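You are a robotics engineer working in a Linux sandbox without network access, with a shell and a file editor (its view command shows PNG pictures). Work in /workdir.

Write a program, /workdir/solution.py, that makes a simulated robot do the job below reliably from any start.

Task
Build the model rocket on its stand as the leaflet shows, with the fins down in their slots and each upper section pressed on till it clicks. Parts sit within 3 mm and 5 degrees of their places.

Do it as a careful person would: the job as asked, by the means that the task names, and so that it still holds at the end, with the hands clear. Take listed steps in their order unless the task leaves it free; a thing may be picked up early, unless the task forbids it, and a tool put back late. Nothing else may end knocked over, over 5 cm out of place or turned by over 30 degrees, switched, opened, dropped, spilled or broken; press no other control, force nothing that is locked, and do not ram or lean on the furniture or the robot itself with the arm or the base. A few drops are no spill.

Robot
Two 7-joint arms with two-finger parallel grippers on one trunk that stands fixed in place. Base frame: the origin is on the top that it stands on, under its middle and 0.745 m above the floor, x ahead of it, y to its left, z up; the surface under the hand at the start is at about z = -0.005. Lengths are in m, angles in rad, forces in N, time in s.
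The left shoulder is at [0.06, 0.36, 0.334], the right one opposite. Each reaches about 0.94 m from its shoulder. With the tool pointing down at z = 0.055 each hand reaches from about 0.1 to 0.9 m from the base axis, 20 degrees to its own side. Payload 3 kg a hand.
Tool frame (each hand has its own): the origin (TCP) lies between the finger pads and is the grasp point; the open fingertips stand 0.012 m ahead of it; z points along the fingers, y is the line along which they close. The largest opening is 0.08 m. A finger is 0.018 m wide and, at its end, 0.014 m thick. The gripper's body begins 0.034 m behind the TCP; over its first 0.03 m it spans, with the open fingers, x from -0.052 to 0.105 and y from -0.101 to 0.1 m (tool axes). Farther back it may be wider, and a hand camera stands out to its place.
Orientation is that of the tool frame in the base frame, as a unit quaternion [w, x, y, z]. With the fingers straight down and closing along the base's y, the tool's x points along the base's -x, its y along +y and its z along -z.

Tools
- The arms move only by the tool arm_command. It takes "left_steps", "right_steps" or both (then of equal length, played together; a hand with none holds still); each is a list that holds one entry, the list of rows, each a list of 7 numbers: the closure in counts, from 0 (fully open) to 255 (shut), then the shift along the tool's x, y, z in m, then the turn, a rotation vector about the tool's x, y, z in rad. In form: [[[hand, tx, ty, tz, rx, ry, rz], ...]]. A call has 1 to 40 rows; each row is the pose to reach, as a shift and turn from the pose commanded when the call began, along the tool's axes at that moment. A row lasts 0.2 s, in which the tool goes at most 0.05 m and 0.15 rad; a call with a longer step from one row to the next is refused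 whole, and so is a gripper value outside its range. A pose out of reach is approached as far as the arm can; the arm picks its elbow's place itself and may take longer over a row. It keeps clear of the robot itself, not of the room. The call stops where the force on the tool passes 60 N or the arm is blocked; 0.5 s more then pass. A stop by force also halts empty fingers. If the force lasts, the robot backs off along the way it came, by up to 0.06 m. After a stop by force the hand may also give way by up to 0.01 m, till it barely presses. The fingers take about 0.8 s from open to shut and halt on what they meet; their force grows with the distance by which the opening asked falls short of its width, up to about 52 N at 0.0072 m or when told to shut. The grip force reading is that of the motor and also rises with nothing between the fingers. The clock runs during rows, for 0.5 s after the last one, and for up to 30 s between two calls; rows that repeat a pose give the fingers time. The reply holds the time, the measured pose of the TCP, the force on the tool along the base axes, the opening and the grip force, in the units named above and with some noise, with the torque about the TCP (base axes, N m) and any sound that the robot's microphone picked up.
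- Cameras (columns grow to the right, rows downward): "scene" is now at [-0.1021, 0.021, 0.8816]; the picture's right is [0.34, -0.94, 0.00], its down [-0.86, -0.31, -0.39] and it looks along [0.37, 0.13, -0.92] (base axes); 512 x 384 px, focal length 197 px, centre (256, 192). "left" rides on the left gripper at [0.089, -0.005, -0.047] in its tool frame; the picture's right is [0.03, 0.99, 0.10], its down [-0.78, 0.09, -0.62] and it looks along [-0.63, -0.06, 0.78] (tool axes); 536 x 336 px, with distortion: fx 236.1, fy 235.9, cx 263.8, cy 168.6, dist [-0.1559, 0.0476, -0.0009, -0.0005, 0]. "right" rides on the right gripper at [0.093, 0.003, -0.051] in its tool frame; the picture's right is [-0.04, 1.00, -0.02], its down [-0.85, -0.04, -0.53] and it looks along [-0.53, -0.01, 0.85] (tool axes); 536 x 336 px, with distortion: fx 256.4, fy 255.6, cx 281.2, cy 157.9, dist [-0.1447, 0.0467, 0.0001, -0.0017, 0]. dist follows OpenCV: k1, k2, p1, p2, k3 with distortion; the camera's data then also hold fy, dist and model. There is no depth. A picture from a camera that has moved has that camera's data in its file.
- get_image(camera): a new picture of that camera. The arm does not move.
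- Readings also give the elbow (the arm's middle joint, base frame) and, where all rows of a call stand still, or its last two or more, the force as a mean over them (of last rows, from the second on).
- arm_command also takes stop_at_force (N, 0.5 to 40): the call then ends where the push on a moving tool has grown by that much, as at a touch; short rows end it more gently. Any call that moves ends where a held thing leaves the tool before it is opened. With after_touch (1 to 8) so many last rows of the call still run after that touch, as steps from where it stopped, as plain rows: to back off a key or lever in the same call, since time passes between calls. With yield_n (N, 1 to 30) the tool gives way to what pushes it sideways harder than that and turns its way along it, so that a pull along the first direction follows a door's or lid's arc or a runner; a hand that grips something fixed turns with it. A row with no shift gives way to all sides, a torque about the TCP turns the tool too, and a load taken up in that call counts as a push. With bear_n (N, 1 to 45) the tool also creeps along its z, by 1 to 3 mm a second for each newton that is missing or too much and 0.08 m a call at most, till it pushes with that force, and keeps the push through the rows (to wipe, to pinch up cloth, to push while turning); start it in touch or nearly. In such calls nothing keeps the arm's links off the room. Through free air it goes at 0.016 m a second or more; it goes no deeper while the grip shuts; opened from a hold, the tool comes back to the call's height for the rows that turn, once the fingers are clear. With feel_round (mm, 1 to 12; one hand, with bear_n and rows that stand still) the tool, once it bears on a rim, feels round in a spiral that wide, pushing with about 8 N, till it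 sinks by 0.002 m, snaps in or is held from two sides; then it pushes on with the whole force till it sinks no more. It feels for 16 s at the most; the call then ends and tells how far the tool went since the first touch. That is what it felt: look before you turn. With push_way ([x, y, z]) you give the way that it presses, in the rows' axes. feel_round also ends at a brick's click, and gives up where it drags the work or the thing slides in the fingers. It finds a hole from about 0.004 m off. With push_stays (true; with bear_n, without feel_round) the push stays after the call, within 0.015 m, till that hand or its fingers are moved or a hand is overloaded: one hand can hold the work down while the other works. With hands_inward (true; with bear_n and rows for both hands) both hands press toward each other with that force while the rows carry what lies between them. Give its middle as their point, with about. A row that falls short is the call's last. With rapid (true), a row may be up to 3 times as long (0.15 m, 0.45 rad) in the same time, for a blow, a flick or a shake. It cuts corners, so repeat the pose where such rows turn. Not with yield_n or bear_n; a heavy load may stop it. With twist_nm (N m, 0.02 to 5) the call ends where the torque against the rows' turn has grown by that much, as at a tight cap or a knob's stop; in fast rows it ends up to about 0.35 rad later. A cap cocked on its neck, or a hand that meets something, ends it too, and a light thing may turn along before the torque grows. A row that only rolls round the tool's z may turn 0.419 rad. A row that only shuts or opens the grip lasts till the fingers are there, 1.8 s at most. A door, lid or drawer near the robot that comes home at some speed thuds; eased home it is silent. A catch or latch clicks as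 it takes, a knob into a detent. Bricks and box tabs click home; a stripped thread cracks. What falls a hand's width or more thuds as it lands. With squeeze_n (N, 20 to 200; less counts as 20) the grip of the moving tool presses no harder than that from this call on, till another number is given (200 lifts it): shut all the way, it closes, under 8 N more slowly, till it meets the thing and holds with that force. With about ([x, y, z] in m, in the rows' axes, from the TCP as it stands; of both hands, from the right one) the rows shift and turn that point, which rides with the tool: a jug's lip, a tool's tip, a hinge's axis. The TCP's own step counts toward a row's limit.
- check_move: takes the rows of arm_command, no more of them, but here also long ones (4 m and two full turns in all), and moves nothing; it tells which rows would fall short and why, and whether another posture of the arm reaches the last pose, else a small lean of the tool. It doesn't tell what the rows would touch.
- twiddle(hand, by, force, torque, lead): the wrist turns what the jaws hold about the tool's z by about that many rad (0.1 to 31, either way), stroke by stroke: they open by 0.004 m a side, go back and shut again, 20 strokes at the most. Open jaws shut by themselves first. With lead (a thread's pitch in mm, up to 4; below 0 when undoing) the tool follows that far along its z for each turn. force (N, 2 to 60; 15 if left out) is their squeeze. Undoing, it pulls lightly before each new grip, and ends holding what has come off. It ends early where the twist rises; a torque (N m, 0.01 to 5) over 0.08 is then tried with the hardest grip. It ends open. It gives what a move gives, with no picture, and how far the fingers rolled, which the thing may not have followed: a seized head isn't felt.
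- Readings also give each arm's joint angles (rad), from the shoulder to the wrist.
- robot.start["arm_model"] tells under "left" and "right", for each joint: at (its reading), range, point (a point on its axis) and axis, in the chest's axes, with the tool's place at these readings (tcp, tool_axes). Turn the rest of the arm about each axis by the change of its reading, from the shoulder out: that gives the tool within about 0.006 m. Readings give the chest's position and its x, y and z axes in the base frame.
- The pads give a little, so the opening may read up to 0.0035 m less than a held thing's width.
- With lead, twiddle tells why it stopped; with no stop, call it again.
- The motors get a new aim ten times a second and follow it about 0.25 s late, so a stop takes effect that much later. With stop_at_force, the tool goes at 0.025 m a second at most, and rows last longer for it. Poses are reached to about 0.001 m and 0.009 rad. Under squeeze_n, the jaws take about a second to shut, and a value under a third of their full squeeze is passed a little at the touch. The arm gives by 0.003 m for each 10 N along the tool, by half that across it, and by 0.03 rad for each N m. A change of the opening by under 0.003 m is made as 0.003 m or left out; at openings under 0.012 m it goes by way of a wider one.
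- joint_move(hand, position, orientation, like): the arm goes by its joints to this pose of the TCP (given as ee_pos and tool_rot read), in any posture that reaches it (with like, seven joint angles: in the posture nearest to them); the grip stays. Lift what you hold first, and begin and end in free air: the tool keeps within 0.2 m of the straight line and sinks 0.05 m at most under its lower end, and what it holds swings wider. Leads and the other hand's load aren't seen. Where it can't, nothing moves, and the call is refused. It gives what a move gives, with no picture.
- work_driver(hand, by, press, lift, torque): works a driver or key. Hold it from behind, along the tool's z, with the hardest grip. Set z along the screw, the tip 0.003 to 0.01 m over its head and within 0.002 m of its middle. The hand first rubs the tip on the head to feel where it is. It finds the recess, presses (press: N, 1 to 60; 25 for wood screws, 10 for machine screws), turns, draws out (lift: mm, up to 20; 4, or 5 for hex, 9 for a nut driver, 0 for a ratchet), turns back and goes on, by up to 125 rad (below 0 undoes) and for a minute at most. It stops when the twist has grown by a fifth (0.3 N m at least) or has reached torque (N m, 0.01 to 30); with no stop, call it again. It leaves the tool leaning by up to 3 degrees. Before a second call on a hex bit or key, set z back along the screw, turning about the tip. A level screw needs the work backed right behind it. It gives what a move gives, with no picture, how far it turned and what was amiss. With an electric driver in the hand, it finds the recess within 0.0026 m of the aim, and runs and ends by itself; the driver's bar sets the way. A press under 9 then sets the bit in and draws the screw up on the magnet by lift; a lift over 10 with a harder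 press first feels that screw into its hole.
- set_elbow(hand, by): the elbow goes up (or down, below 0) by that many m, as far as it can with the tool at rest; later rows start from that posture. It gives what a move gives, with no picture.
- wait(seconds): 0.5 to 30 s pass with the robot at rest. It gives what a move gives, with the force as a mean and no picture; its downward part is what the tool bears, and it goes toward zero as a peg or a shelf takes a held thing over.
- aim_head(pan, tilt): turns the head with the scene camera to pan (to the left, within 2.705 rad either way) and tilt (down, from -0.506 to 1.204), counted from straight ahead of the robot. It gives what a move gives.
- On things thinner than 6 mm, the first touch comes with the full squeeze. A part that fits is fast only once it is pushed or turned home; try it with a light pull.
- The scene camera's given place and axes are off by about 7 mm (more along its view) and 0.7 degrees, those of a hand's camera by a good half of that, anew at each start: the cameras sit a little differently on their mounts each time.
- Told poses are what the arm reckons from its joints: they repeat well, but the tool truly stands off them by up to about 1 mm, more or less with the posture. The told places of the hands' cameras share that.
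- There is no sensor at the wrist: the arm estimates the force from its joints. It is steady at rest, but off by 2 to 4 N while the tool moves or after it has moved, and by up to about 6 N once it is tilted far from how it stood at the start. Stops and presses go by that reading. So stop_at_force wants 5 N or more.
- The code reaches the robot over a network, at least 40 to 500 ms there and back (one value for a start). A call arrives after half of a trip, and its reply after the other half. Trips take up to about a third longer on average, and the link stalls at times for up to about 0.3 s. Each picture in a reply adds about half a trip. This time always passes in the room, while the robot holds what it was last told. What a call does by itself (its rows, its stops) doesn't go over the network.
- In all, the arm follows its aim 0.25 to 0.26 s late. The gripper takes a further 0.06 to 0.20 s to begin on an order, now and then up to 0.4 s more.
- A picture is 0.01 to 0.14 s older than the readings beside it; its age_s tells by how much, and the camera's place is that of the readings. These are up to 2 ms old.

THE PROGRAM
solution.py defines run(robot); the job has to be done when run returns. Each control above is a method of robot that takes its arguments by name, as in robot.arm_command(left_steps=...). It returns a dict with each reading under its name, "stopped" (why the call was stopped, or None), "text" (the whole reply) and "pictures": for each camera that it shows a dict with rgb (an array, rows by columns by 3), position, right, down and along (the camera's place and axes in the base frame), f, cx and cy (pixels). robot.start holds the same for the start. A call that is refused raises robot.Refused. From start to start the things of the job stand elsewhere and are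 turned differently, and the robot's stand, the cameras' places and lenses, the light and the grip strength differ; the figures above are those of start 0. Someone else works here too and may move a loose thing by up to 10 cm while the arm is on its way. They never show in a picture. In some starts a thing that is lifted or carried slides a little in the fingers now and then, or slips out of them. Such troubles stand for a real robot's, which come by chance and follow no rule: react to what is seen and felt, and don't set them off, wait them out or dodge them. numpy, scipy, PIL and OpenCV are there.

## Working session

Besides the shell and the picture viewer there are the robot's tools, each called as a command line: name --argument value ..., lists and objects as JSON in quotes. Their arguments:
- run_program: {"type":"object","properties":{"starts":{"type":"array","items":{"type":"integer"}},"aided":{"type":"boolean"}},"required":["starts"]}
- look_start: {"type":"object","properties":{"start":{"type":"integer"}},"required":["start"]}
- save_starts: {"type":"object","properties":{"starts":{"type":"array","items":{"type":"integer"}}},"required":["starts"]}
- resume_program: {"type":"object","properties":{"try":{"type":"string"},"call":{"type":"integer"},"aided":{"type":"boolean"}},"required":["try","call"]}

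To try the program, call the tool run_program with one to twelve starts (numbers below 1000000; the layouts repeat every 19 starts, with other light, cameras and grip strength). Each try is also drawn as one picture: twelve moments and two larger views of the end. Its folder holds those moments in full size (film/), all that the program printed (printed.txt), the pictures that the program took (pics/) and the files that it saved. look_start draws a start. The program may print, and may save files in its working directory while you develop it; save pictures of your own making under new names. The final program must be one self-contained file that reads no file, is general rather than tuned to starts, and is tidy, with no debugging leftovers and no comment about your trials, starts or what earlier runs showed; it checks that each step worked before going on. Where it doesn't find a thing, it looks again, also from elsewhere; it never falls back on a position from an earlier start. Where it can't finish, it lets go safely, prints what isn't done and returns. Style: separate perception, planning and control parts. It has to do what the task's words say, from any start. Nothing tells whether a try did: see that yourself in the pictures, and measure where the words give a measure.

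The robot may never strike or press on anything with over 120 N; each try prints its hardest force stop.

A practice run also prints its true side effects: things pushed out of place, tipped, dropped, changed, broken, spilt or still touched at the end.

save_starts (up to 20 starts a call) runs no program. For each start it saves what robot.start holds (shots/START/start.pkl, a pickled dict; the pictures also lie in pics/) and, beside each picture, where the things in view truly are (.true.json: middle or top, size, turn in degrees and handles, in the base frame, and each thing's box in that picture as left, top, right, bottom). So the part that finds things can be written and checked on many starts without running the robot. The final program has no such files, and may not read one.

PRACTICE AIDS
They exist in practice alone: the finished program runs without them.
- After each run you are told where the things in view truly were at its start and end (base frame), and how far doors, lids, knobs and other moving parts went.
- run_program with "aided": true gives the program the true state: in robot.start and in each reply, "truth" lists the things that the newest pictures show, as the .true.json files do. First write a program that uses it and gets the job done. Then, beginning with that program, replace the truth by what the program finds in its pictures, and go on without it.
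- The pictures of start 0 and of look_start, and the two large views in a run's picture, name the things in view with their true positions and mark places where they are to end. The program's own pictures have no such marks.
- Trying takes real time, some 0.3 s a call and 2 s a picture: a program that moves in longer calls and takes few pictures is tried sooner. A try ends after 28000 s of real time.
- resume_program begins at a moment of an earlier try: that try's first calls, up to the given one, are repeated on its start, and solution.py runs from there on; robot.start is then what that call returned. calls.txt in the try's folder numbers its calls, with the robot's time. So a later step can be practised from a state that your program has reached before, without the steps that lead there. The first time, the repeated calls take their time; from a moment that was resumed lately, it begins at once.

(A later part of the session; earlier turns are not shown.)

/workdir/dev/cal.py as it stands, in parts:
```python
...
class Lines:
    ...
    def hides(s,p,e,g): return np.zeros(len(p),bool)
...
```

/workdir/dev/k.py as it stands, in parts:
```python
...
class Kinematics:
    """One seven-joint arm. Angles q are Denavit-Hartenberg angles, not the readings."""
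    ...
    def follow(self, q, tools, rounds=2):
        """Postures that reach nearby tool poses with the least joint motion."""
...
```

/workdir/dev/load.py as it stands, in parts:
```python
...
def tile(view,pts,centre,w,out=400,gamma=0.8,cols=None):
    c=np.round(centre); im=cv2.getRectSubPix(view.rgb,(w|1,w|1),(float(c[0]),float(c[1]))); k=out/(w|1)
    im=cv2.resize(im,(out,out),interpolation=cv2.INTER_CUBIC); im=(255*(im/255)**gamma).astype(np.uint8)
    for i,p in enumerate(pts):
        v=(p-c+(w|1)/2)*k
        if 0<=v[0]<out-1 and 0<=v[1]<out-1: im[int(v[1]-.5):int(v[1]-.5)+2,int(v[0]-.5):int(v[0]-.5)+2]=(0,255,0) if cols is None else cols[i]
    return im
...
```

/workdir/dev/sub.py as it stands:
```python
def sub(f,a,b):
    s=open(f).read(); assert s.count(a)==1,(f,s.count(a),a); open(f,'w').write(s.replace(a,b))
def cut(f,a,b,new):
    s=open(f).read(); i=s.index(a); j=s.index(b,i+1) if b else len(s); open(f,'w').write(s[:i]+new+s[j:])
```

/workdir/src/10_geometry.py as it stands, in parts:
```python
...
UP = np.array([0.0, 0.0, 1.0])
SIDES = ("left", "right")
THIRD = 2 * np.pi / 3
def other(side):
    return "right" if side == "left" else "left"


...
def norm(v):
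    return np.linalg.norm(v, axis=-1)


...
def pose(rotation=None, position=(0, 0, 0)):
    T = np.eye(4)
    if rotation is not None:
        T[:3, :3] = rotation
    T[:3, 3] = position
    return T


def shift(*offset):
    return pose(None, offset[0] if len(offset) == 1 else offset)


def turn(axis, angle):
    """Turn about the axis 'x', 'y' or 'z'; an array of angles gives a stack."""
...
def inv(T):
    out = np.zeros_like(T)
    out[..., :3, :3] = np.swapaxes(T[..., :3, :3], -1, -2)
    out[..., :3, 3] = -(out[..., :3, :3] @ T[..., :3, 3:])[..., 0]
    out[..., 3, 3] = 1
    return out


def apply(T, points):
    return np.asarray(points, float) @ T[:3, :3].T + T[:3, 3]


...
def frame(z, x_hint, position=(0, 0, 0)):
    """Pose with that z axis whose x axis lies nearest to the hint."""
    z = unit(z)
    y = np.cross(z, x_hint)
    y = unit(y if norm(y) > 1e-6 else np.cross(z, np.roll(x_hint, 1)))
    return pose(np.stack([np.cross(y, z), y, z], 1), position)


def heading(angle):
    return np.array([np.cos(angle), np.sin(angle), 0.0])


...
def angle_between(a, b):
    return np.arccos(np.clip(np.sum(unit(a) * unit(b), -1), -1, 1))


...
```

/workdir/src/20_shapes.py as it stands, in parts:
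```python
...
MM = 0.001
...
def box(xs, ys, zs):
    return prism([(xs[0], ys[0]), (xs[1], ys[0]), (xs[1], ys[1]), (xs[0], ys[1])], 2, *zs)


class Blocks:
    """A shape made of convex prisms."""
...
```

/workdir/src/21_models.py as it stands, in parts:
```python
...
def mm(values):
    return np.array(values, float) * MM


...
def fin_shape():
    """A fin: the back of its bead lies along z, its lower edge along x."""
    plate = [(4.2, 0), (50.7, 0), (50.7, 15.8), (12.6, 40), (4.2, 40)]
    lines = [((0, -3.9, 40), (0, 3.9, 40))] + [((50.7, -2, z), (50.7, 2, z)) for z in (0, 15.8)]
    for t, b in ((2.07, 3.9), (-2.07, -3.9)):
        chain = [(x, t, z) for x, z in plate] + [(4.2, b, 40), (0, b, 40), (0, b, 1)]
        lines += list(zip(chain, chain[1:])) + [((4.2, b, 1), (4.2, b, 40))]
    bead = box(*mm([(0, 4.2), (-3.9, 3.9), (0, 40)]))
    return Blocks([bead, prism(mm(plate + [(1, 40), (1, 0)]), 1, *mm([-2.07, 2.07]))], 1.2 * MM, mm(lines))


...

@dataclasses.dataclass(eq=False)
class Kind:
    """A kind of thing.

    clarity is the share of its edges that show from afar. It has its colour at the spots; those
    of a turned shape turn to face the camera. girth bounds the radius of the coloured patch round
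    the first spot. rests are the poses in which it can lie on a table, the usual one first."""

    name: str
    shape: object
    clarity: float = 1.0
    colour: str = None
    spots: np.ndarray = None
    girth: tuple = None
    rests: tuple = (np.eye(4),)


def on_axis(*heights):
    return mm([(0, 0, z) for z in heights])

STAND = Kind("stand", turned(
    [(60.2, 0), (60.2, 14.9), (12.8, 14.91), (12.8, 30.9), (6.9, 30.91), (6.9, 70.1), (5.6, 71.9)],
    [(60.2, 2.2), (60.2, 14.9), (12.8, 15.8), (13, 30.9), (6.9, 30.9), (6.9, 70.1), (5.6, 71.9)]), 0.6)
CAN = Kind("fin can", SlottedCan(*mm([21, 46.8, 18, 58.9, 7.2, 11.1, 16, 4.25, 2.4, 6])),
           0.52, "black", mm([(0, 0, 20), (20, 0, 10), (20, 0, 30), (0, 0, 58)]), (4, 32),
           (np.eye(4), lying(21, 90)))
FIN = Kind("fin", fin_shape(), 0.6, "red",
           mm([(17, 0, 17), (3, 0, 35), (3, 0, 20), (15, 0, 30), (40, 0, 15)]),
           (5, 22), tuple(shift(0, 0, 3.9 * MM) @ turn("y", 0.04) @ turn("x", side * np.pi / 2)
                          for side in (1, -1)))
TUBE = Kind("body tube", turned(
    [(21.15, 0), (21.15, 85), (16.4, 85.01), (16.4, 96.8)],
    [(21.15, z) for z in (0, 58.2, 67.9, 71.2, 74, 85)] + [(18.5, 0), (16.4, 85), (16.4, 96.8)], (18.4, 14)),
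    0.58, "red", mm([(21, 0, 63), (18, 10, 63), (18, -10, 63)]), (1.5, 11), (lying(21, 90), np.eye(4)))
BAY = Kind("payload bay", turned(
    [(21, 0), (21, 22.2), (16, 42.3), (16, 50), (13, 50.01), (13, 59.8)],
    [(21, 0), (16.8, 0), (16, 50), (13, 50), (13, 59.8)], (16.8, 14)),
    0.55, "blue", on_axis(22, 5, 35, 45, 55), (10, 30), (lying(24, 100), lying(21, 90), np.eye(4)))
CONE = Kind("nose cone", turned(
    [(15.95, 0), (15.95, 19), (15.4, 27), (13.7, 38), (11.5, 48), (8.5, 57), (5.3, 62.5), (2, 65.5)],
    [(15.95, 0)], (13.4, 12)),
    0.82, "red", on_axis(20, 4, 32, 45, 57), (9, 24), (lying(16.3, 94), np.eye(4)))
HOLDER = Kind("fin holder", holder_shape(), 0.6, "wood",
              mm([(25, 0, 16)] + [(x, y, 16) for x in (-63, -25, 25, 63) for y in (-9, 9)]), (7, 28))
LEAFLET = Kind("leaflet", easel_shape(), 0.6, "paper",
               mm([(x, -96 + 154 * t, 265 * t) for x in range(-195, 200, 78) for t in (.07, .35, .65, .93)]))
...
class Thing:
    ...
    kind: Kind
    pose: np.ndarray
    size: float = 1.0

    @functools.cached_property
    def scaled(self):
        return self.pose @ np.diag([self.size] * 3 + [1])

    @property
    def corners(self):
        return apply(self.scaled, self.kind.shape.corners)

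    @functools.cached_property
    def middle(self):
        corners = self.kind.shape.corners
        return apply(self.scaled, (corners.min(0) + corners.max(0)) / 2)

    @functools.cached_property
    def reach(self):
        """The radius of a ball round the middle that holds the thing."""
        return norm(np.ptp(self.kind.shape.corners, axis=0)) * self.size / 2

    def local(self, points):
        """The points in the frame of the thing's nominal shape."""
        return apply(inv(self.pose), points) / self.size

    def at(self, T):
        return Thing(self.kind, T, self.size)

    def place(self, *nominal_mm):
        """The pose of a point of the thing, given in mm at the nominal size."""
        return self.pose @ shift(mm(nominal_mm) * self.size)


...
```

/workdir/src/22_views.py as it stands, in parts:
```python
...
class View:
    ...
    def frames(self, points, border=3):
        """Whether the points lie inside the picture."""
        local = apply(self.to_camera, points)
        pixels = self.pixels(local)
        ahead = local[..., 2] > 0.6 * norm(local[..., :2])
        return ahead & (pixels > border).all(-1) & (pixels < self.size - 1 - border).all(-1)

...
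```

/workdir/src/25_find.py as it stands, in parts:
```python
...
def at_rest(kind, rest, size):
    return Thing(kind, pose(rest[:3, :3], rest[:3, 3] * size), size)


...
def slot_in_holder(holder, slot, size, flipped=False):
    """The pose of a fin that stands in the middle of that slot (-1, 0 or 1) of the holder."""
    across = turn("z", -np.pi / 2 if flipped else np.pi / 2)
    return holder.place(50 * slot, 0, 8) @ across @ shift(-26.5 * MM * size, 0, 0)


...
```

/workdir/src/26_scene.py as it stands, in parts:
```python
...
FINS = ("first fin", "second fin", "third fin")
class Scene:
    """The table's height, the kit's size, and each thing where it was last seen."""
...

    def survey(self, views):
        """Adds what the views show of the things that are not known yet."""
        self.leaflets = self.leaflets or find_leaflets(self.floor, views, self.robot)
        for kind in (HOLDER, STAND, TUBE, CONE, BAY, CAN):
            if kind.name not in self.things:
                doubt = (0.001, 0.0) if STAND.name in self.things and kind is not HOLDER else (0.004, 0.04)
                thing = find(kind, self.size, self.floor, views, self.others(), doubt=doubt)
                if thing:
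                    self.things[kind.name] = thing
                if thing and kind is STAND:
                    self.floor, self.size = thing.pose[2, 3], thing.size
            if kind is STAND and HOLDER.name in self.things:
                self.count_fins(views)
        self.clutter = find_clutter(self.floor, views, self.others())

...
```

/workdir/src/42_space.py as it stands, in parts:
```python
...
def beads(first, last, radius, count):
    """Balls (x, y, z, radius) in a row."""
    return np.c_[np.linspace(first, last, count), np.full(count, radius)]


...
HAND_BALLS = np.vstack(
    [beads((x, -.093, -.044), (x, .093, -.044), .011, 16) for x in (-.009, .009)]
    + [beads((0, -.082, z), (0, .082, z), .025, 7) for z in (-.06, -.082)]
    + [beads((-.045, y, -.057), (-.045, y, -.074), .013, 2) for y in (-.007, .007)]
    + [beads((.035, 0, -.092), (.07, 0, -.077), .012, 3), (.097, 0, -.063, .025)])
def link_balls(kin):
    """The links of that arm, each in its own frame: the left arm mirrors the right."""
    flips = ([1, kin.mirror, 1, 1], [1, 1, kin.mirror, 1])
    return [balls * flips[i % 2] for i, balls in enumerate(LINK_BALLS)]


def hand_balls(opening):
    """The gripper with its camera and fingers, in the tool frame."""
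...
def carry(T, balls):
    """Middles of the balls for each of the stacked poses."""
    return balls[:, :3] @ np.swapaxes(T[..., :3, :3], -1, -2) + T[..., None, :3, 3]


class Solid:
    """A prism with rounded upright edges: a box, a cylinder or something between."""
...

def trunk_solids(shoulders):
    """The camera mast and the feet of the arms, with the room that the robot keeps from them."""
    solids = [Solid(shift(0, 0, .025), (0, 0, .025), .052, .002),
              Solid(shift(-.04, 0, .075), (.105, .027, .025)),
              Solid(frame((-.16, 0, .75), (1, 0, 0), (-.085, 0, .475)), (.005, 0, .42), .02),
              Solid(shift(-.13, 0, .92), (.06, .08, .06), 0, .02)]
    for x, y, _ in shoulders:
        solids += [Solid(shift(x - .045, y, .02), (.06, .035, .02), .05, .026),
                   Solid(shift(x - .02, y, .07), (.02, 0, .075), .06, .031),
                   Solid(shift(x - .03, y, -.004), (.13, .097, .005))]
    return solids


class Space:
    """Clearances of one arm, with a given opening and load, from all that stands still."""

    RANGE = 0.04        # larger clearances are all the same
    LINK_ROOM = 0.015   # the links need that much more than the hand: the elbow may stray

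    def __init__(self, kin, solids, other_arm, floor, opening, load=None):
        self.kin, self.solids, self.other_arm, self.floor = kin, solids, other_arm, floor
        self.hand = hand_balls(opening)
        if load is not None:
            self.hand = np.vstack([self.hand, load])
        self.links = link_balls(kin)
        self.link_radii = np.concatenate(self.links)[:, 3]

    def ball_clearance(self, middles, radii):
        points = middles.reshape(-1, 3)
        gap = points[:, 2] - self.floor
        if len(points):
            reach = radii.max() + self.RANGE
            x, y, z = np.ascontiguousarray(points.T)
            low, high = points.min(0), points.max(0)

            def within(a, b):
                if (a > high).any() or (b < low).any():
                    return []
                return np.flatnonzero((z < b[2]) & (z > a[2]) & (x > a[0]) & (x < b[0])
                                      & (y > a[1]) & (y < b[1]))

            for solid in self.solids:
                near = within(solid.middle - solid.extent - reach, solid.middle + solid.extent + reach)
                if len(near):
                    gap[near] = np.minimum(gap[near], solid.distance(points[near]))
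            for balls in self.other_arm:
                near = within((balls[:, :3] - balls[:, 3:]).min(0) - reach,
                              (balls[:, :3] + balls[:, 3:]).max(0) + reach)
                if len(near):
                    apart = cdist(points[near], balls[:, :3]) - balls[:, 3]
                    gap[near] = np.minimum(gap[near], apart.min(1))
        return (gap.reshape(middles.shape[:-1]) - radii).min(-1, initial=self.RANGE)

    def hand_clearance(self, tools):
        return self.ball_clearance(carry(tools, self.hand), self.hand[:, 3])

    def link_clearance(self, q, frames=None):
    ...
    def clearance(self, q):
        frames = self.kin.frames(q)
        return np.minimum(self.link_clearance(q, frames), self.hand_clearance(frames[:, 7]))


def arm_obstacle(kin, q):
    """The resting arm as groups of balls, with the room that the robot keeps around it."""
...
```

```bash
cd /workdir && export OMP_NUM_THREADS=1 OPENBLAS_NUM_THREADS=1 && python3 - <<'E'
exec(open('dev/sub.py').read())
f='src/21_models.py'
sub(f,'''@dataclasses.dataclass(eq=False)
class Thing:''','''@dataclasses.dataclass
class Joint:
    """A part slides down onto its base by depth, till its origin is at seat; both are in mm."""

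    base: Kind
    seat: tuple
    depth: float
    clicks: bool = False


JOINTS = {CAN: Joint(STAND, (0, 0, 31), 41),
          FIN: Joint(CAN, (11.48, 0, 5.5), 53.4),
          TUBE: Joint(CAN, (0, 0, 46.8), 12.1, True),
          BAY: Joint(TUBE, (0, 0, 85), 12, True),
          CONE: Joint(BAY, (0, 0, 50.7), 10, True)}


@dataclasses.dataclass(eq=False)
class Thing:''')
sub(f,'''    lines = [((0, -3.9, 40), (0, 3.9, 40))] + [((50.7, -2, z), (50.7, 2, z)) for z in (0, 15.8)]
''','''    lines = [((0, -3.9, z), (0, 3.9, z)) for z in (0.4, 40)] + [((50.7, -2, z), (50.7, 2, z)) for z in (0, 15.8)]
''')
sub(f,'''    [(21, 0), (21, 22.2), (16, 42.3), (16, 50), (13, 50.01), (13, 59.8)],
    [(21, 0), (16.8, 0), (16, 50), (13, 50), (13, 59.8)], (16.8, 14)),''','''    [(20.6, 0), (21, 0.4), (21, 22.8), (16, 42.9), (16, 50.6), (13, 50.61), (13, 60.4)],
    [(20.7, 0.2), (16.9, 0), (21, 15), (16, 50.6), (13, 50.6), (13, 60.4)], (16.9, 14)),''')
sub(f,'''    [(15.95, 0)], (13.4, 12)),''','''    [(15.9, 0), (13.6, 0)], (13.6, 12)),''')
sub(f,'''    0.82, "red"''','''    0.75, "red"''')
f='src/42_space.py'
sub(f,'''def trunk_solids(''','''class Hull:
    """The convex hull of some points. Off its edges it seems a little nearer than it is."""

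    def __init__(self, T, points, margin):
        self.to_local, low, high = inv(T), points.min(0), points.max(0)
        self.planes = np.vstack([np.unique(ConvexHull(points).equations.round(9), axis=0),
                                 np.c_[np.eye(3), -high], np.c_[-np.eye(3), low]]) - [0, 0, 0, margin]
        self.middle, self.extent = apply(T, (low + high) / 2), abs(T[:3, :3]) @ (high - low) / 2 + margin

    def distance(self, points):
        return (apply(self.to_local, points) @ self.planes[:, :3].T + self.planes[:, 3]).max(1)


@functools.lru_cache(maxsize=200)
def solids_of(thing):
    """The room that a thing takes, with a margin for what is not known of it."""
    shape = thing.kind.shape
    if isinstance(shape, Blocks):
        margin = {FIN: 0.0, HOLDER: 0.0, LEAFLET: 0.008}.get(thing.kind, 0.004)
        return [Hull(thing.pose, np.vstack(faces) * thing.size, margin) for faces in shape.prisms]
    steps = [(shape.radius, 0.0)]
    for radius, height in shape.side[:-1]:
        if radius < steps[-1][0] - 2.5 * MM:
            steps.append((radius, height))
    steps = np.array(steps + [(0, shape.height)]) * thing.size
    return [Solid(thing.pose @ shift(0, 0, (z + top) / 2), (0, 0, (top - z) / 2), radius)
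            for (radius, z), (_, top) in zip(steps, steps[1:])]


def load_balls(part):
    """Three balls that hold a part."""
    corners = part.kind.shape.corners
    sides = np.ptp(corners, axis=0) * part.size
    step = part.pose[:3, sides.argmax()] * sides.max() / 3
    return beads(part.middle - step, part.middle + step, np.hypot(np.median(sides) / 2, sides.max() / 6), 3)


def trunk_solids(''')
cut(f,'    def __init__(self, kin, solids, other_arm','        if len(points):','''    def __init__(self, kin, solids, other_arm, floor, yard, hand):
        self.kin, self.solids, self.other_arm = kin, solids, other_arm
        self.floor, self.yard, self.hand = floor, yard, hand
        self.links = link_balls(kin)
        self.link_radii = np.concatenate(self.links)[:, 3]

    def ball_clearance(self, middles, radii, table=True):
        points = middles.reshape(-1, 3)
        gap = points[:, 2] - (self.floor if table else -np.inf)
''')
sub(f,'''    def hand_clearance(self, tools):
        return self.ball_clearance(carry(tools, self.hand), self.hand[:, 3])
''','''    def hand_clearance(self, tools, table=True):
        return self.ball_clearance(carry(tools, self.hand), self.hand[:, 3], table)

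    def table_clearance(self, tools):
        return (carry(tools, self.hand)[..., 2] - self.hand[:, 3]).min(-1) - self.floor

    def headroom(self, tools):
        """How far the tool is above its lowest height, which rises outside the yard."""
        tcp = tools[..., :3, 3]
        outside = norm(tcp[..., :2] - np.clip(tcp[..., :2], *self.yard))
        return tcp[..., 2] - np.minimum(2 * (outside - 0.1), self.CRUISE)
''')
sub(f,'''        return np.minimum(self.link_clearance(q, frames), self.hand_clearance(frames[:, 7]))''','''        tools = frames[:, 7]
        return np.min([self.link_clearance(q, frames), self.hand_clearance(tools), self.headroom(tools)], 0)''')
sub(f,'''    """Clearances of one arm, with a given opening and load, from all that stands still."""
''','''    """Clearances of one arm, with the given balls for its hand and load, from all that stands still.

    The yard is the part of the table where the kit lies; elsewhere the hand keeps high."""
''')
sub(f,'''    LINK_ROOM = 0.015   # the links need that much more than the hand: the elbow may stray
''','''    LINK_ROOM = 0.015   # the links need that much more than the hand: the elbow may stray
    CRUISE = 0.34       # a height of the tool above all that stands on the table
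''')
sub('src/10_geometry.py','''def heading(''','''def aligned(T, like):
    """The pose T, turned about its own z axis to match the other one best."""
    return frame(T[:3, 2], like[:3, 0], T[:3, 3])


def heading(''')
E
cat > src/44_plan.py <<'E'
# ======================================================================================
# PLANNING: how to hold a part, where to take it from and where to leave it
# ======================================================================================

ROUND = turn("z", np.radians(np.arange(0, 360, 10)))
STAND_OFF = 0.075   # the open hand comes and goes that far along its fingers
HOVER = 0.04        # a held part comes and goes that far above where it is free


@dataclasses.dataclass(eq=False)
class Hold:
    """The tool's pose in the frame of a part, the part's width there and the opening to use."""

    pose: np.ndarray
    width: float
    opening: float
    cost: float = 0.0


@dataclasses.dataclass(eq=False)
class Berth:
    """Poses in which a part may be left, each with a cost; base names what it goes onto."""

    poses: np.ndarray
    costs: np.ndarray = 0.0
    base: str = None
    depth: float = 0.0


@dataclasses.dataclass(eq=False)
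class Station:
    """A hand holds a part at that pose; its postures at the stand-off and at the hover."""

    side: str
    hold: Hold
    part: np.ndarray
    back: np.ndarray
    high: np.ndarray


# For each kind: the best lean of the fingers from the part's downward axis in degrees, and places
# for the middle of the pads as (x, z, width) in mm, the best first.
GRIPS = {CAN: (0, [(0, 38, 42), (0, 24, 42)]),
         FIN: (8, [(24, 26, 4.1), (30, 21, 4.1)]),
         TUBE: (-65, [(0, 48, 42), (0, 72, 42), (0, 24, 42)]),
         BAY: (-65, [(0, 13, 42), (0, 50, 32)]),
         CONE: (-72, [(0, 14, 32), (0, 33, 31)])}


def holds(part):
    """The ways to hold a part, the best first."""
    best_lean, places = GRIPS[part.kind]
    body, found = solids_of(part.at(np.eye(4))), []
    for (rank, (x, z, width)), change in itertools.product(enumerate(places), range(-180, 180, 15)):
        pads = shift(mm([x, 0, z]) * part.size) @ turn("y", np.radians(180 + best_lean + change))
        for flip in (0, 1) if part.kind is FIN else (0,):
            T = pads @ shift(0, 0, -3 * MM) @ turn("z", np.pi * flip)
            if all((solid.distance(carry(T, HAND_BALLS)) > HAND_BALLS[:, 3]).all() for solid in body):
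                cost = 0.7 * rank + min(abs(change) / 35, 2) + 2.5 * flip
                found += [Hold(T, width * MM * part.size, width * MM * part.size + spare, cost + extra)
                          for spare, extra in ((0.022, 0), (0.011, 0.8))]
    return sorted(found, key=lambda hold: hold.cost)


def same_poses(part):
    """The poses that a hand cannot tell from the part's own."""
    return part.pose[None] if part.kind is FIN else part.pose @ ROUND


def shortfall(value, wanted):
    return np.maximum(0, 1 - value / wanted) ** 2


class Planner:
    """Chooses holds, postures and viewpoints for the scene as it is known."""

    def __init__(self, scene, kins):
        self.scene, self.kins = scene, kins
        self.trunk = trunk_solids([kin.shoulder for kin in kins.values()])

    def parking(self, side):
        mirror = self.kins[side].mirror
        return np.array([-1.5 * mirror, -0.25, 0, -1.9, 0, 1.65, 0.78 * mirror])

    def space(self, side, opening, without=None, load=None, other_q=None):
        """The arm's free space; load is a part in the tool frame. By default the other arm is parked."""
        scene, mate = self.scene, other(side)
        things = [thing for name, thing in scene.things.items() if name != without]
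        solids = sum((solids_of(thing) for thing in things + scene.leaflets + scene.clutter), self.trunk)
        other_arm = arm_obstacle(self.kins[mate], self.parking(mate) if other_q is None else other_q)
        hand = np.vstack([hand_balls(opening)] + ([load_balls(load)] if load else []))
        return Space(self.kins[side], solids, other_arm, scene.floor, scene.yard, hand)

    def survey_postures(self, side, mount, shots):
        """For each shot (eye, target, roll) of the left camera, postures for it or its mirror image."""
        kin, flip = self.kins[side], -self.kins[side].mirror
        for eye, target, roll in shots:
            eye, target = np.array([eye, (*target, 0)]) * [1, flip, 1]
            camera = frame(target - eye, heading(flip * roll + np.pi / 2), eye)
            yield kin.postures((camera @ inv(mount))[None], 60, 0.15)[0]

    def lookouts(self, side, mount, target, distance, slopes, eyes=()):
        """Postures from which the hand's camera sees the target, and not as from one of the eyes."""
        cameras = []
        for slope, angle in itertools.product(slopes, np.arange(12) * np.pi / 6):
            way = heading(angle) * np.cos(slope) + UP * np.sin(slope)
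            eye = target + way * distance
            if all(angle_between(way, known - target) > 0.6 for known in eyes) and self.scene.open_to(target, eye):
                cameras += [frame(-way, heading(angle + roll), eye) for roll in (np.pi / 2, -np.pi / 2)]
        return self.kins[side].postures(np.reshape(cameras, (-1, 4, 4)) @ inv(mount), 24, 0.25)[0]

    def stations(self, side, name, hold, poses, rise):
        """For each pose of the part, the cost to take or leave it there, and the two postures for that."""
        kin, space = self.kins[side], self.space(side, hold.opening, name)
        costs, postures = np.full(len(poses), np.inf), np.zeros((len(poses), 2, 7))
        chosen = np.flatnonzero(space.table_clearance(poses @ hold.pose) > 1.2 * MM)
        tools = poses[chosen] @ hold.pose
        legs = np.array([[tools @ shift(0, 0, -STAND_OFF * share), shift(0, 0, rise * share) @ tools]
                         for share in (0, 0.3, 0.6, 1)])
        room = space.hand_clearance(legs, table=False).min((0, 1))
        free = room > 1.5 * MM
        if not free.any():
            return costs, postures
        q, index = kin.postures(tools[free], 28 if len(poses) > 12 else 50, 0.12)
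        index = np.flatnonzero(free)[index]
        ends = kin.follow(np.array([q, q]), legs[-1][:, index], 3)
        slack = np.minimum(kin.slack(q), kin.slack(ends).min(0))
        sweep = (norm(ends - q) / [[STAND_OFF], [rise]]).max(0)
        cost = (4 * shortfall(slack, 0.6) + 0.15 * np.maximum(sweep - 3, 0) + 2 * shortfall(room[index], 0.012)
                + 0.05 * np.sum(q[:, [2, 4]] ** 2, 1))
        order = [i for i in np.lexsort((cost, index)) if slack[i] > 0.1 and sweep[i] < 11]
        order = [i for n, i in enumerate(order) if n < 10 or index[order[n - 10]] != index[i]]
        gaps = space.link_clearance(np.vstack([q[order], *ends[:, order]])).reshape(3, -1).min(0)
        for i, gap in zip(order, gaps):
            total, j = cost[i] + 2 * shortfall(gap, 0.03), chosen[index[i]]
            if gap > 0 and total < costs[j]:
                costs[j], postures[j] = total, ends[:, i]
        return costs, postures

    def taking(self, side, name, hold):
        return self.stations(side, name, hold, same_poses(self.scene.things[name]), HOVER + 0.02)

    def leaving(self, side, name, hold, berth):
        return self.stations(side, name, hold, berth.poses, HOVER + berth.depth)

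    def berth(self, name):
        """The part's place in the rocket."""
        part = self.scene.things[name]
        joint, seats = JOINTS[part.kind], self.scene.seats(part.kind)
        poses = seats if part.kind is FIN else shift(seats[0, :3, 3]) @ ROUND
        costs = self.fin_costs(poses) if part.kind is CAN else np.zeros(len(poses))
        return Berth(poses, costs, joint.base.name, joint.depth * MM * part.size)

    def fin_costs(self, can_poses):
        """For each turn of the can in ROUND, how hard it is to bring all three fins."""
        costs = np.minimum(self.slot_costs(can_poses), 12).reshape(3, -1)
        return np.tile(costs.sum(0) - costs.sum(0).min(), 3)

    def slot_costs(self, can_poses):
        """For each pose of the can, how hard it is to bring a fin to its first slot."""
        size, joint = self.scene.size, JOINTS[FIN]
        berth = Berth(can_poses @ shift(mm(joint.seat) * size), depth=joint.depth * MM * size)
        return np.min([hold.cost + self.leaving(side, CAN.name, hold, berth)[0]
                       for hold in holds(Thing(FIN, np.eye(4), size))[:3] for side in SIDES], 0)

    def pick(self, name, berth, penalty):
        """The station to take the part from so that it can be left in the berth, or None.

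        penalty(side, hold) adds to the cost of a choice."""
        part, best, best_cost = self.scene.things[name], None, np.inf
        for hold, side in itertools.product(holds(part), SIDES):
            base = hold.cost + penalty(side, hold)
            if base + 0.3 > best_cost:
                continue
            costs, postures = self.taking(side, name, hold)
            if base + costs.min() < best_cost:
                later = self.leaving(side, name, hold, berth)[0]
                costs = base + costs + [(later + np.roll(berth.costs, i)).min() for i in range(len(costs))]
                i = costs.argmin()
                if costs[i] < best_cost:
                    best, best_cost = Station(side, hold, same_poses(part)[i], *postures[i]), costs[i]
        self.last_cost = best_cost
        return best

    def place(self, side, name, hold, berth):
        """The station to leave the held part in the berth, or None."""
        costs, postures = self.leaving(side, name, hold, berth)
        i = (costs + berth.costs).argmin()
        return Station(side, hold, berth.poses[i], *postures[i]) if np.isfinite(costs[i]) else None


E
python3 - <<'E'
exec(open('/workdir/dev/sub.py').read())
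f='/workdir/src/26_scene.py'
sub(f,'''    def survey(self, views):''','''    @property
    def yard(self):
        """The rectangle that holds the kit."""
        points = [thing.middle[:2] for thing in self.things.values()] or [(-1, 0)]
        return np.array([np.min(points, 0), np.max(points, 0)])

    def open_to(self, point, eye):
        """Whether neither the robot nor a leaflet stands between the point and the eye."""
        return not any(thing.kind.shape.hides(thing.local(point[None]), thing.local(eye), 0.01)[0]
                       for thing in self.robot + self.leaflets)

    def seats(self, kind):
        """The free places in the rocket for a part of that kind."""
        joint = JOINTS[kind]
        base = self.things[joint.base.name]
        top = base.place(0, 0, joint.seat[2] + joint.depth)
        top = frame(UP, top[:3, 0], top[:3, 3])
        seats = top @ turn("z", np.arange(3) * THIRD) @ shift(mm([joint.seat[0], 0, -joint.depth]) * self.size)
        taken = [self.things[name].pose for name in self.built if name in FINS and kind is FIN]
        return np.array([T for T in seats if all(T[:3, 0] @ fin[:3, 0] < 0.5 for fin in taken)])

    def survey(self, views):''')
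E
cat > dev/tp.py <<'E'
exec(open('/workdir/dev/load.py').read())
import json
KIND={'rocket stand':STAND,'fin can':CAN,'body tube':TUBE,'payload bay':BAY,'nose cone':CONE,'fin holder':HOLDER,'leaflet':LEAFLET}
start=pickle.load(open('/workdir/shots/0/start.pkl','rb')); KINS={s:Kinematics(start,s) for s in SIDES}
def truth_scene(st):
    L=[]
    for f in glob.glob(f'/workdir/shots/{st}/pics/*.true.json'):
        d=json.load(open(f)); L+=d if isinstance(d,list) else d.get('things',d)
    for f in glob.glob(f'/workdir/runs/00[79]_start{st}/data.pkl'):
        for e in pickle.load(open(f,'rb'))[:10]: L+=e['truth']
    if st==12: L.append(dict(name='fin holder',centre=[.25,-.2,0],size=[.14,.034,.017],yaw=-100,tilt=0))
    T={(t['name'],tuple(t['centre'])):t for t in L}.values()
    s=[t for t in T if t['name']=='rocket stand'][0]; S=Scene([k.shoulder for k in KINS.values()]); S.floor=s['foot_top_z'][0]; S.size=s['size'][0]/.12
    for t in T:
        if t['name'] not in KIND:
            if t['name']!='rocket fin':
                a,b,c=np.array(t['size'])/2; S.clutter.append(Thing(Kind('clutter',Blocks([box((-a,a),(-b,b),(-c,c))],1,[])),shift(t['centre'])@turn('z',np.radians(t['yaw']))))
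            continue
        k=KIND[t['name']]; z={HOLDER:t['size'][0]/.14,LEAFLET:t['size'][0]/.42}.get(k,S.size)
        th=at_rest(k,k.rests[0],z); th=th.at(shift(0,0,S.floor)@turn('z',np.radians(t['yaw']-30*(k is CAN)))@th.pose); th=th.at(shift((t['centre']-th.middle)*[1,1,0])@th.pose)
        if k is LEAFLET: S.leaflets.append(th)
        else: S.things[k.name]=th
    for n,i in zip(FINS,(-1,0,1)): S.things[n]=Thing(FIN,slot_in_holder(S.things[HOLDER.name],i,S.size),S.size)
    return S
def dry(S):
    P=Planner(S,KINS); out=[]
    for n in (CAN.name,*FINS,TUBE.name,BAY.name,CONE.name):
        t=time.time(); b=P.berth(n); p=P.pick(n,b,lambda s,h:0); part=S.things[n]
        if p:
            h=Hold(inv(part.pose)@p.part@p.hold.pose,p.hold.width,p.hold.opening); q=P.place(p.side,n,h,b); S.things[n]=part.at(q.part)
            out.append('%s %s h%.1f c%.1f %.0fs'%(n[-3:],p.side[0],p.hold.cost,P.last_cost,time.time()-t))
        else: out.append(n[-3:]+' NONE %.0fs'%(time.time()-t)); S.things[n]=part.at(b.poses[0])
        S.built.append(n)
    return out
if __name__=='__main__':
    for st in range(int(sys.argv[1]),19,2): print(st,' | '.join(dry(truth_scene(st))))
E
(python3 dev/tp.py 0 & python3 dev/tp.py 1; wait)
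```

```text
0 can r h0.0 c0.1 0s | fin r h0.0 c1.1 0s | fin r h0.0 c1.6 0s | fin r h0.0 c3.1 0s | ube r h0.7 c1.2 0s | bay l h0.0 c0.5 0s | one r h1.1 c3.3 0s
2 can r h0.9 c1.7 1s | fin r h0.9 c3.7 0s | fin r h0.9 c3.9 0s | fin NONE 0s | ube r h1.6 c2.2 0s | bay l h0.0 c0.5 0s | one l h0.4 c0.9 0s
4 can r h0.4 c1.5 1s | fin l h0.0 c0.7 0s | fin l h0.0 c0.9 0s | fin l h0.4 c1.9 0s | ube r h0.0 c0.2 0s | bay r h0.4 c0.6 0s | one r h0.0 c0.7 0s
6 can l h0.4 c1.0 0s | fin l h0.0 c1.2 0s | fin l h0.4 c3.0 0s | fin l h0.4 c3.4 0s | ube r h0.7 c2.1 0s | bay r h0.7 c1.7 0s | one l h0.0 c1.0 0s
8 can r h0.9 c2.1 0s | fin l h0.0 c0.8 0s | fin l h0.0 c2.0 0s | fin NONE 0s | ube l h0.0 c0.2 0s | bay r h0.0 c0.7 0s | one r h0.4 c0.6 0s
10 can l h0.9 c1.4 1s | fin l h0.0 c1.1 0s | fin l h0.4 c1.7 0s | fin l h0.0 c1.8 0s | ube r h0.0 c0.3 0s | bay r h0.9 c2.0 0s | one NONE 0s
12 can r h0.4 c0.7 0s | fin l h0.0 c0.7 0s | fin l h0.0 c0.9 0s | fin l h0.4 c3.1 0s | ube r h0.0 c0.4 0s | bay r h0.9 c2.6 0s | one r h0.0 c0.6 0s
14 can r h0.0 c0.6 0s | fin l h0.4 c4.6 0s | fin l h0.4 c1.5 0s | fin l h0.4 c4.1 0s | ube r h0.4 c0.8 0s | bay r h0.4 c1.6 0s | one r h2.0 c3.5 0s
16 can l h0.4 c0.6 0s | fin l h0.0 c0.8 0s | fin l h0.0 c0.9 0s | fin l h0.4 c2.0 0s | ube l h0.0 c0.1 0s | bay r h0.0 c0.9 0s | one r h0.9 c1.1 0s
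18 can r h0.0 c0.6 0s | fin l h0.0 c0.5 0s | fin l h0.0 c0.6 0s | fin l h0.4 c1.7 0s | ube r h0.0 c0.4 0s | bay r h0.4 c1.5 0s | one r h0.0 c0.4 0s
1 can l h1.3 c1.8 0s | fin l h0.4 c3.3 0s | fin l h0.9 c4.2 0s | fin l h0.0 c6.8 0s | ube l h0.0 c0.7 0s | bay l h0.0 c0.2 0s | one NONE 0s
3 can r h0.0 c0.1 0s | fin r h0.9 c2.3 0s | fin l h0.9 c2.9 0s | fin l h0.7 c6.9 0s | ube l h0.0 c0.1 0s | bay l h0.0 c0.9 0s | one r h0.0 c0.5 0s
5 can l h1.3 c1.9 1s | fin l h0.0 c0.8 0s | fin l h0.0 c1.1 0s | fin l h0.4 c1.6 0s | ube l h0.0 c1.2 0s | bay r h0.0 c0.3 0s | one l h0.0 c0.7 0s
7 can l h1.3 c1.9 0s | fin r h0.0 c1.4 0s | fin r h0.0 c2.5 0s | fin l h0.4 c3.1 0s | ube r h0.4 c0.5 0s | bay r h0.0 c0.1 0s | one r h0.0 c1.1 0s
9 can l h1.3 c1.8 1s | fin r h0.4 c2.4 0s | fin r h0.0 c3.0 0s | fin l h0.9 c3.3 0s | ube r h0.4 c1.1 0s | bay r h0.9 c2.6 0s | one l h0.0 c0.3 0s
11 can l h1.3 c2.6 1s | fin l h0.0 c1.5 0s | fin l h0.0 c3.3 0s | fin NONE 0s | ube l h0.8 c1.0 0s | bay l h0.0 c0.7 0s | one r h0.4 c1.2 0s
13 can l h1.3 c1.5 1s | fin l h0.0 c0.9 0s | fin l h0.4 c1.4 0s | fin NONE 0s | ube r h0.4 c3.2 0s | bay l h0.0 c0.6 0s | one l h0.4 c1.6 0s
15 can l h0.4 c1.0 0s | fin l h0.0 c0.5 0s | fin l h0.0 c0.7 0s | fin l h0.4 c1.6 0s | ube r h1.6 c1.8 0s | bay r h0.0 c0.2 0s | one l h0.0 c2.2 0s
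17 can l h0.4 c0.8 0s | fin l h0.0 c1.0 0s | fin l h0.0 c1.2 0s | fin l h0.4 c3.9 0s | ube r h0.4 c2.2 0s | bay l h2.0 c4.2 0s | one r h0.7 c1.4 0s
```

```bash
cd /workdir && export OMP_NUM_THREADS=1 OPENBLAS_NUM_THREADS=1 && cat > dev/tq.py <<'E'
__name__='x'; exec(open('/workdir/dev/tp.py').read())
def show(c): return ''.join('.' if not np.isfinite(x) else str(min(9,int(x))) for x in c)
for st in (2,8,11,13,3):
    S=truth_scene(st); P=Planner(S,KINS); poses=shift(S.seats(CAN)[0,:3,3])@ROUND
    b=Berth(poses@shift(mm(JOINTS[FIN].seat)*S.size),depth=.0534*S.size); print(st,S.things['stand'].middle)
    H=holds(Thing(FIN,np.eye(4),S.size))
    for side in SIDES:
        C=np.array([h.cost+P.leaving(side,CAN.name,h,b)[0] for h in H]); fl=np.array([h.pose[1,1]<0 for h in H])
        sp=P.space(side,H[0].opening,CAN.name)
        print(' ',side[0],show(C[0]),show(C[~fl].min(0)),show(C[fl].min(0)),'hand',show(np.where((c:=sp.hand_clearance(b.poses@H[0].pose))>.0015,c*300,np.inf)))
        print('    take',[show([P.taking(side,n,h)[0][0] for h in H[:12]]) for n in FINS])
print([(round(h.cost,1),round(np.degrees(np.arctan2(-h.pose[0,2],-h.pose[2,2])))) for h in H])
for st in (10,1):
    S=truth_scene(st); P=Planner(S,KINS); c=S.things[CONE.name]; dry(S); S.things[CONE.name]=c; print(st,c.pose[:3,2:].T,[l.pose[:2].round(2).tolist() for l in S.leaflets])
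    H=holds(c); print([(round(h.cost,1),round(np.degrees(np.arctan2(-h.pose[0,2],-h.pose[2,2])))) for h in H])
    for side in SIDES: print(show([P.taking(side,CONE.name,h)[0].min() for h in H]),show([P.leaving(side,CONE.name,h,P.berth(CONE.name))[0].min() for h in H]))
E
python3 dev/tq.py
```

```text
2 [0.212 0.236 0.032]
  l .................................... .432333.................4222211234.4 .667......88879...........6655446... hand 666652.....2210123.....1566666666666
    take ['1.0.1.....0.', '2.0.2.....0.', '3.0.3.1...0.']
  r 00001..................1000000100000 000012.210000000011124.1000000000000 22235.654345555433333473222222222222 hand 666652.....2210123.....1566666666666
    take ['..4.......4.', '..3.......3.', '..3...1...3.']
8 [ 0.151 -0.052  0.035]
  l 000111......3223..0......00000000000 000111226.1101111101123.100000000000 23333345..4333333333445.333222222222 hand 66666630....1420..23.....46666666666
    take ['000.0.0..00.', '010.0.0..10.', '0.0.0.0...0.']
  r 22211112....2224..................33 111100013..322243332222...3222345321 44333333..6656766655545...5444455655 hand 66666630....1420..23.....46666666666
    take ['..3...1...3.', '..4...2...4.', '......2.....']
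11 [ 0.086 -0.198  0.027]
  l .00011.....2........................ 10000111110132........22322123...... 433222332333345......556668......... hand .16531.....1353.....................
    take ['000.011..00.', '000.001..00.', '000.0.1..00.']
  r .................................... 5432222244.......................... ....77666........................... hand .16531.....1353.....................
    take ['231.221..31.', '341.351..41.', '..1...1...1.']
13 [ 0.17  -0.243  0.034]
  l 101.....0000........................ 0000001100001......4222.232......110 3222222222223....................433 hand 420.....1364......................26
    take ['00010101.00.', '00010101.00.', '00010101.00.']
  r .................................... 222333322235....................4333 5577..874..6......................66 hand 420.....1364......................26
    take ['12121303.21.', '33143314.31.', '.435.314.434']
3 [0.167 0.108 0.029]
  l ..........................3.23233..3 22234.433222222234..7.53211111111111 4556866654545555666...86744433334344 hand 666666666666666536666666666536666666
    take ['00010101.00.', '00010.01.00.', '00010.01.00.']
  r 0000000000000000000120110002.1220000 000000000000000000000000000001110000 222222222222333333333333333333322222 hand 666666666666666536666666666536666666
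    take ['23132314.31.', '.32...14.32.', '..3...14..3.']
[(0.0, 8), (0.4, -7), (0.4, 23), (0.7, 8), (0.8, 8), (0.9, -22), (0.9, 38), (1.1, -7), (1.1, 23), (1.2, -7), (1.2, 23), (1.3, -37), (1.3, 53), (1.5, 8), (1.6, -22), (1.6, 38), (1.7, -22), (1.7, 38), (1.7, 68), (1.9, -7), (1.9, 23), (2.0, -37), (2.0, 53), (2.0, -172), (2.0, -157), (2.0, -112), (2.0, -97), (2.0, -82), (2.0, -67), (2.0, 83), (2.0, 98), (2.0, 113), (2.0, 158), (2.0, 173), (2.1, -37), (2.1, 53), (2.4, -22), (2.4, 38), (2.4, 68), (2.5, 8), (2.5, 68), (2.7, -172), (2.7, -157), (2.7, -97), (2.7, -82), (2.7, 83), (2.7, 98), (2.7, 113), (2.7, 128), (2.7, 143), (2.7, 158), (2.7, 173), (2.8, -37), (2.8, 53), (2.8, -172), (2.8, -157), (2.8, -112), (2.8, -97), (2.8, -82), (2.8, -67), (2.8, 83), (2.8, 98), (2.8, 113), (2.8, 158), (2.8, 173), (2.9, -7), (2.9, 23), (3.2, 8), (3.2, 68), (3.3, 8), (3.4, -22), (3.4, 38), (3.5, -172), (3.5, -157), (3.5, -97), (3.5, -82), (3.5, 83), (3.5, 98), (3.5, 113), (3.5, 128), (3.5, 143), (3.5, 158), (3.5, 173), (3.6, -7), (3.6, 23), (3.7, -7), (3.7, 23), (3.8, -37), (3.8, 53), (4.0, 8), (4.1, -22), (4.1, 38), (4.2, -22), (4.2, 38), (4.2, 68), (4.4, -7), (4.4, 23), (4.5, -37), (4.5, 53), (4.5, -172), (4.5, -157), (4.5, -112), (4.5, -97), (4.5, -82), (4.5, -67), (4.5, 83), (4.5, 98), (4.5, 113), (4.5, 158), (4.5, 173), (4.6, -37), (4.6, 53), (4.9, -22), (4.9, 38), (4.9, 68), (5.0, 68), (5.2, -172), (5.2, -157), (5.2, -97), (5.2, -82), (5.2, 83), (5.2, 98), (5.2, 113), (5.2, 128), (5.2, 143), (5.2, 158), (5.2, 173), (5.3, -37), (5.3, 53), (5.3, -172), (5.3, -157), (5.3, -112), (5.3, -97), (5.3, -82), (5.3, -67), (5.3, 83), (5.3, 98), (5.3, 113), (5.3, 158), (5.3, 173), (5.7, 68), (6.0, -172), (6.0, -157), (6.0, -97), (6.0, -82), (6.0, 83), (6.0, 98), (6.0, 113), (6.0, 128), (6.0,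 143), (6.0, 158), (6.0, 173)]
10 [[-0.104  0.992 -0.07 ]
 [ 0.08   0.199  0.011]] [[[-0.03, 1.0, 0.0, 0.63], [-1.0, -0.03, 0.0, -0.45]], [[0.09, 1.0, 0.0, 0.5], [-1.0, 0.09, 0.0, -0.04]], [[-0.09, -1.0, 0.0, 0.44], [1.0, -0.09, 0.0, 0.42]]]
[(0.0, -72), (0.4, -87), (0.4, -57), (0.7, -72), (0.8, -72), (0.9, -102), (0.9, -42), (1.1, -87), (1.1, -57), (1.2, -87), (1.2, -57), (1.3, -117), (1.5, -72), (1.6, -102), (1.6, -42), (1.7, -102), (1.7, -42), (1.7, -132), (1.9, -87), (1.9, -57), (2.0, -117), (2.0, -27), (2.0, 108), (2.0, 123), (2.0, 138), (2.0, 153), (2.0, 168), (2.0, -177), (2.0, -162), (2.0, -147), (2.0, 48), (2.0, 63), (2.0, 78), (2.0, 93), (2.1, -117), (2.4, -102), (2.4, -42), (2.4, -132), (2.4, -12), (2.5, -132), (2.7, 108), (2.7, 123), (2.7, 138), (2.7, 153), (2.7, 168), (2.7, -177), (2.7, -162), (2.7, -147), (2.7, 3), (2.7, 18), (2.7, 33), (2.7, 48), (2.7, 63), (2.7, 78), (2.7, 93), (2.8, -117), (2.8, -27), (2.8, 108), (2.8, 123), (2.8, 138), (2.8, 153), (2.8, 168), (2.8, -177), (2.8, -162), (2.8, -147), (2.8, 48), (2.8, 63), (2.8, 78), (2.8, 93), (3.2, -132), (3.2, -12), (3.5, 108), (3.5, 123), (3.5, 138), (3.5, 153), (3.5, 168), (3.5, -177), (3.5, -162), (3.5, -147), (3.5, 3), (3.5, 18), (3.5, 33), (3.5, 48), (3.5, 63), (3.5, 78), (3.5, 93)]
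...................................................................................... 00000.00000.0.0.0.00.00.......0000..0.0.0.......0000000.00.......0000.00.......0000000
.....1.....0...1....0...2.........0....................0...2.......................... 00000.00000.0.0.1.00.10.......0000..0.3.0........210000.10.......1000.30........210000
1 [[-0.156 -0.985 -0.07 ]
 [ 0.502  0.531  0.008]] [[[-0.16, 0.99, 0.0, 0.55], [-0.99, -0.16, 0.0, -0.06]], [[-0.19, 0.98, 0.0, 0.65], [-0.98, -0.19, 0.0, 0.38]], [[0.22, -0.97, 0.0, 0.45], [0.97, 0.22, 0.0, -0.49]]]
[(0.0, -72), (0.4, -87), (0.4, -57), (0.7, -72), (0.8, -72), (0.9, -102), (1.1, -87), (1.1, -57), (1.2, -87), (1.2, -57), (1.3, -117), (1.5, -72), (1.6, -102), (1.6, -42), (1.7, -102), (1.7, -132), (1.9, -87), (1.9, -57), (2.0, -117), (2.0, -27), (2.0, 108), (2.0, 123), (2.0, 138), (2.0, 153), (2.0, 168), (2.0, -177), (2.0, -162), (2.0, -147), (2.0, 48), (2.0, 63), (2.0, 78), (2.0, 93), (2.1, -117), (2.4, -102), (2.4, -42), (2.4, -132), (2.4, -12), (2.5, -132), (2.7, 108), (2.7, 123), (2.7, -177), (2.7, 3), (2.7, 18), (2.7, 33), (2.7, 48), (2.7, 63), (2.7, 78), (2.7, 93), (2.8, -117), (2.8, -27), (2.8, 108), (2.8, 123), (2.8, 138), (2.8, 153), (2.8, 168), (2.8, -177), (2.8, -162), (2.8, -147), (2.8, 48), (2.8, 63), (2.8, 78), (2.8, 93), (3.2, -132), (3.2, -12), (3.5, 108), (3.5, 123), (3.5, -177), (3.5, 3), (3.5, 18), (3.5, 33), (3.5, 48), (3.5, 63), (3.5, 78), (3.5, 93)]
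.......................................................................... 00000.0000.0.0..00.00.......0000..0.1.0..2100000.00.......0000.10..2100000
.......................................................................... .4....3.4.......3...2.........3.......2.......23..2.........3...2.......23
```

save_starts --starts '[20,39,190001]'

```text
shots/20: start.pkl, pics/000_scene.true.json, pics/000_right.true.json, pics/000_left.true.json
shots/39: start.pkl, pics/000_scene.true.json, pics/000_right.true.json, pics/000_left.true.json
shots/190001: start.pkl, pics/000_scene.true.json, pics/000_right.true.json, pics/000_left.true.json
```

```bash
cd /workdir && python3 - <<'E'
import json,glob
for s in (1,20,39,190001,0,19):
    T={}
    for f in glob.glob(f'shots/{s}/pics/*.true.json'):
        d=json.load(open(f)); d=d if isinstance(d,list) else d.get('things',d)
        for t in d: T.setdefault(t['name'],{})[tuple(t['centre'])+(t['yaw'],t['size'][0])]=t
    print(s,' '.join(f"{k.split()[-1]}{list(v)}" for k,v in T.items() if k in('rocket stand','fin can','body tube','payload bay','nose cone','fin holder','leaflet')))
E
ls runs/007_start1/pics | head -30
```

```text
1 stand[(0.254, 0.54, 0.028, 13.0, 0.126)] can[(0.288, 0.749, 0.022, -65.0, 0.044)] tube[(0.53, 0.639, 0.013, -146.0, 0.044)] bay[(0.422, 0.539, 0.011, -9.0, 0.044)] cone[(0.497, 0.497, 0.006, -99.0, 0.034)] leaflet[(0.548, -0.061, 0.117, -99.0, 0.4), (0.646, 0.379, 0.117, -101.0, 0.4)] holder[(0.434, 0.346, 0.0, -138.0, 0.132)]
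20 stand[(0.255, 0.54, 0.028, 13.0, 0.126)] tube[(0.53, 0.639, 0.013, -146.0, 0.044)] bay[(0.422, 0.539, 0.011, -9.0, 0.044)] cone[(0.497, 0.499, 0.006, -99.0, 0.034)] leaflet[(0.548, -0.061, 0.117, -99.0, 0.4), (0.646, 0.378, 0.117, -101.0, 0.4)] holder[(0.434, 0.346, 0.0, -138.0, 0.132)]
39 stand[(0.254, 0.54, 0.028, 13.0, 0.126)] can[(0.288, 0.749, 0.022, -65.0, 0.044)] tube[(0.53, 0.639, 0.013, -146.0, 0.044)] bay[(0.422, 0.539, 0.011, -9.0, 0.044)] cone[(0.497, 0.499, 0.006, -99.0, 0.034)] leaflet[(0.548, -0.061, 0.117, -99.0, 0.4), (0.646, 0.379, 0.117, -101.0, 0.4)] holder[(0.434, 0.346, 0.0, -138.0, 0.132)]
190001 stand[(0.254, 0.54, 0.028, 13.0, 0.126)] can[(0.288, 0.749, 0.022, -65.0, 0.044)] tube[(0.53, 0.639, 0.013, -146.0, 0.044)] bay[(0.422, 0.539, 0.011, -9.0, 0.044)] cone[(0.497, 0.498, 0.006, -99.0, 0.034)] leaflet[(0.548, -0.061, 0.117, -99.0, 0.4), (0.646, 0.379, 0.117, -101.0, 0.4)] holder[(0.434, 0.346, 0.0, -138.0, 0.132)]
0 stand[(0.243, 0.085, 0.029, -99.0, 0.115)] can[(0.314, 0.251, 0.023, 119.0, 0.04)] tube[(0.107, 0.194, 0.015, -9.0, 0.04)] bay[(0.369, 0.06, 0.013, -77.0, 0.04)] cone[(0.371, 0.148, 0.008, 31.0, 0.031)] leaflet[(0.568, 0.413, 0.117, 85.0, 0.389), (0.559, -0.007, 0.117, -94.0, 0.389), (0.479, -0.475, 0.117, -95.0, 0.389)] holder[(0.356, -0.063, 0.003, -105.0, 0.139)]
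19 stand[(0.243, 0.085, 0.029, -100.0, 0.115)] can[(0.314, 0.251, 0.023, 119.0, 0.04)] tube[(0.107, 0.194, 0.015, -9.0, 0.04)] bay[(0.369, 0.06, 0.013, -77.0, 0.04)] cone[(0.37, 0.147, 0.008, 30.0, 0.031)] leaflet[(0.568, 0.413, 0.117, 85.0, 0.389), (0.559, -0.007, 0.117, -94.0, 0.389), (0.479, -0.476, 0.117, -95.0, 0.389)] holder[(0.356, -0.063, 0.003, -105.0, 0.139)]
000_left.json
000_left.png
000_right.json
000_right.png
000_scene.json
000_scene.png
003_left.json
003_left.png
005_right.json
005_right.png
012_left.json
012_left.png
016_left.json
016_left.png
019_left.json
019_left.png
023_left.json
023_left.png
029_right.json
029_right.png
033_right.json
033_right.png
036_right.json
036_right.png
040_right.json
040_right.png
043_scene.json
043_scene.png
049_left.json
049_left.png
```

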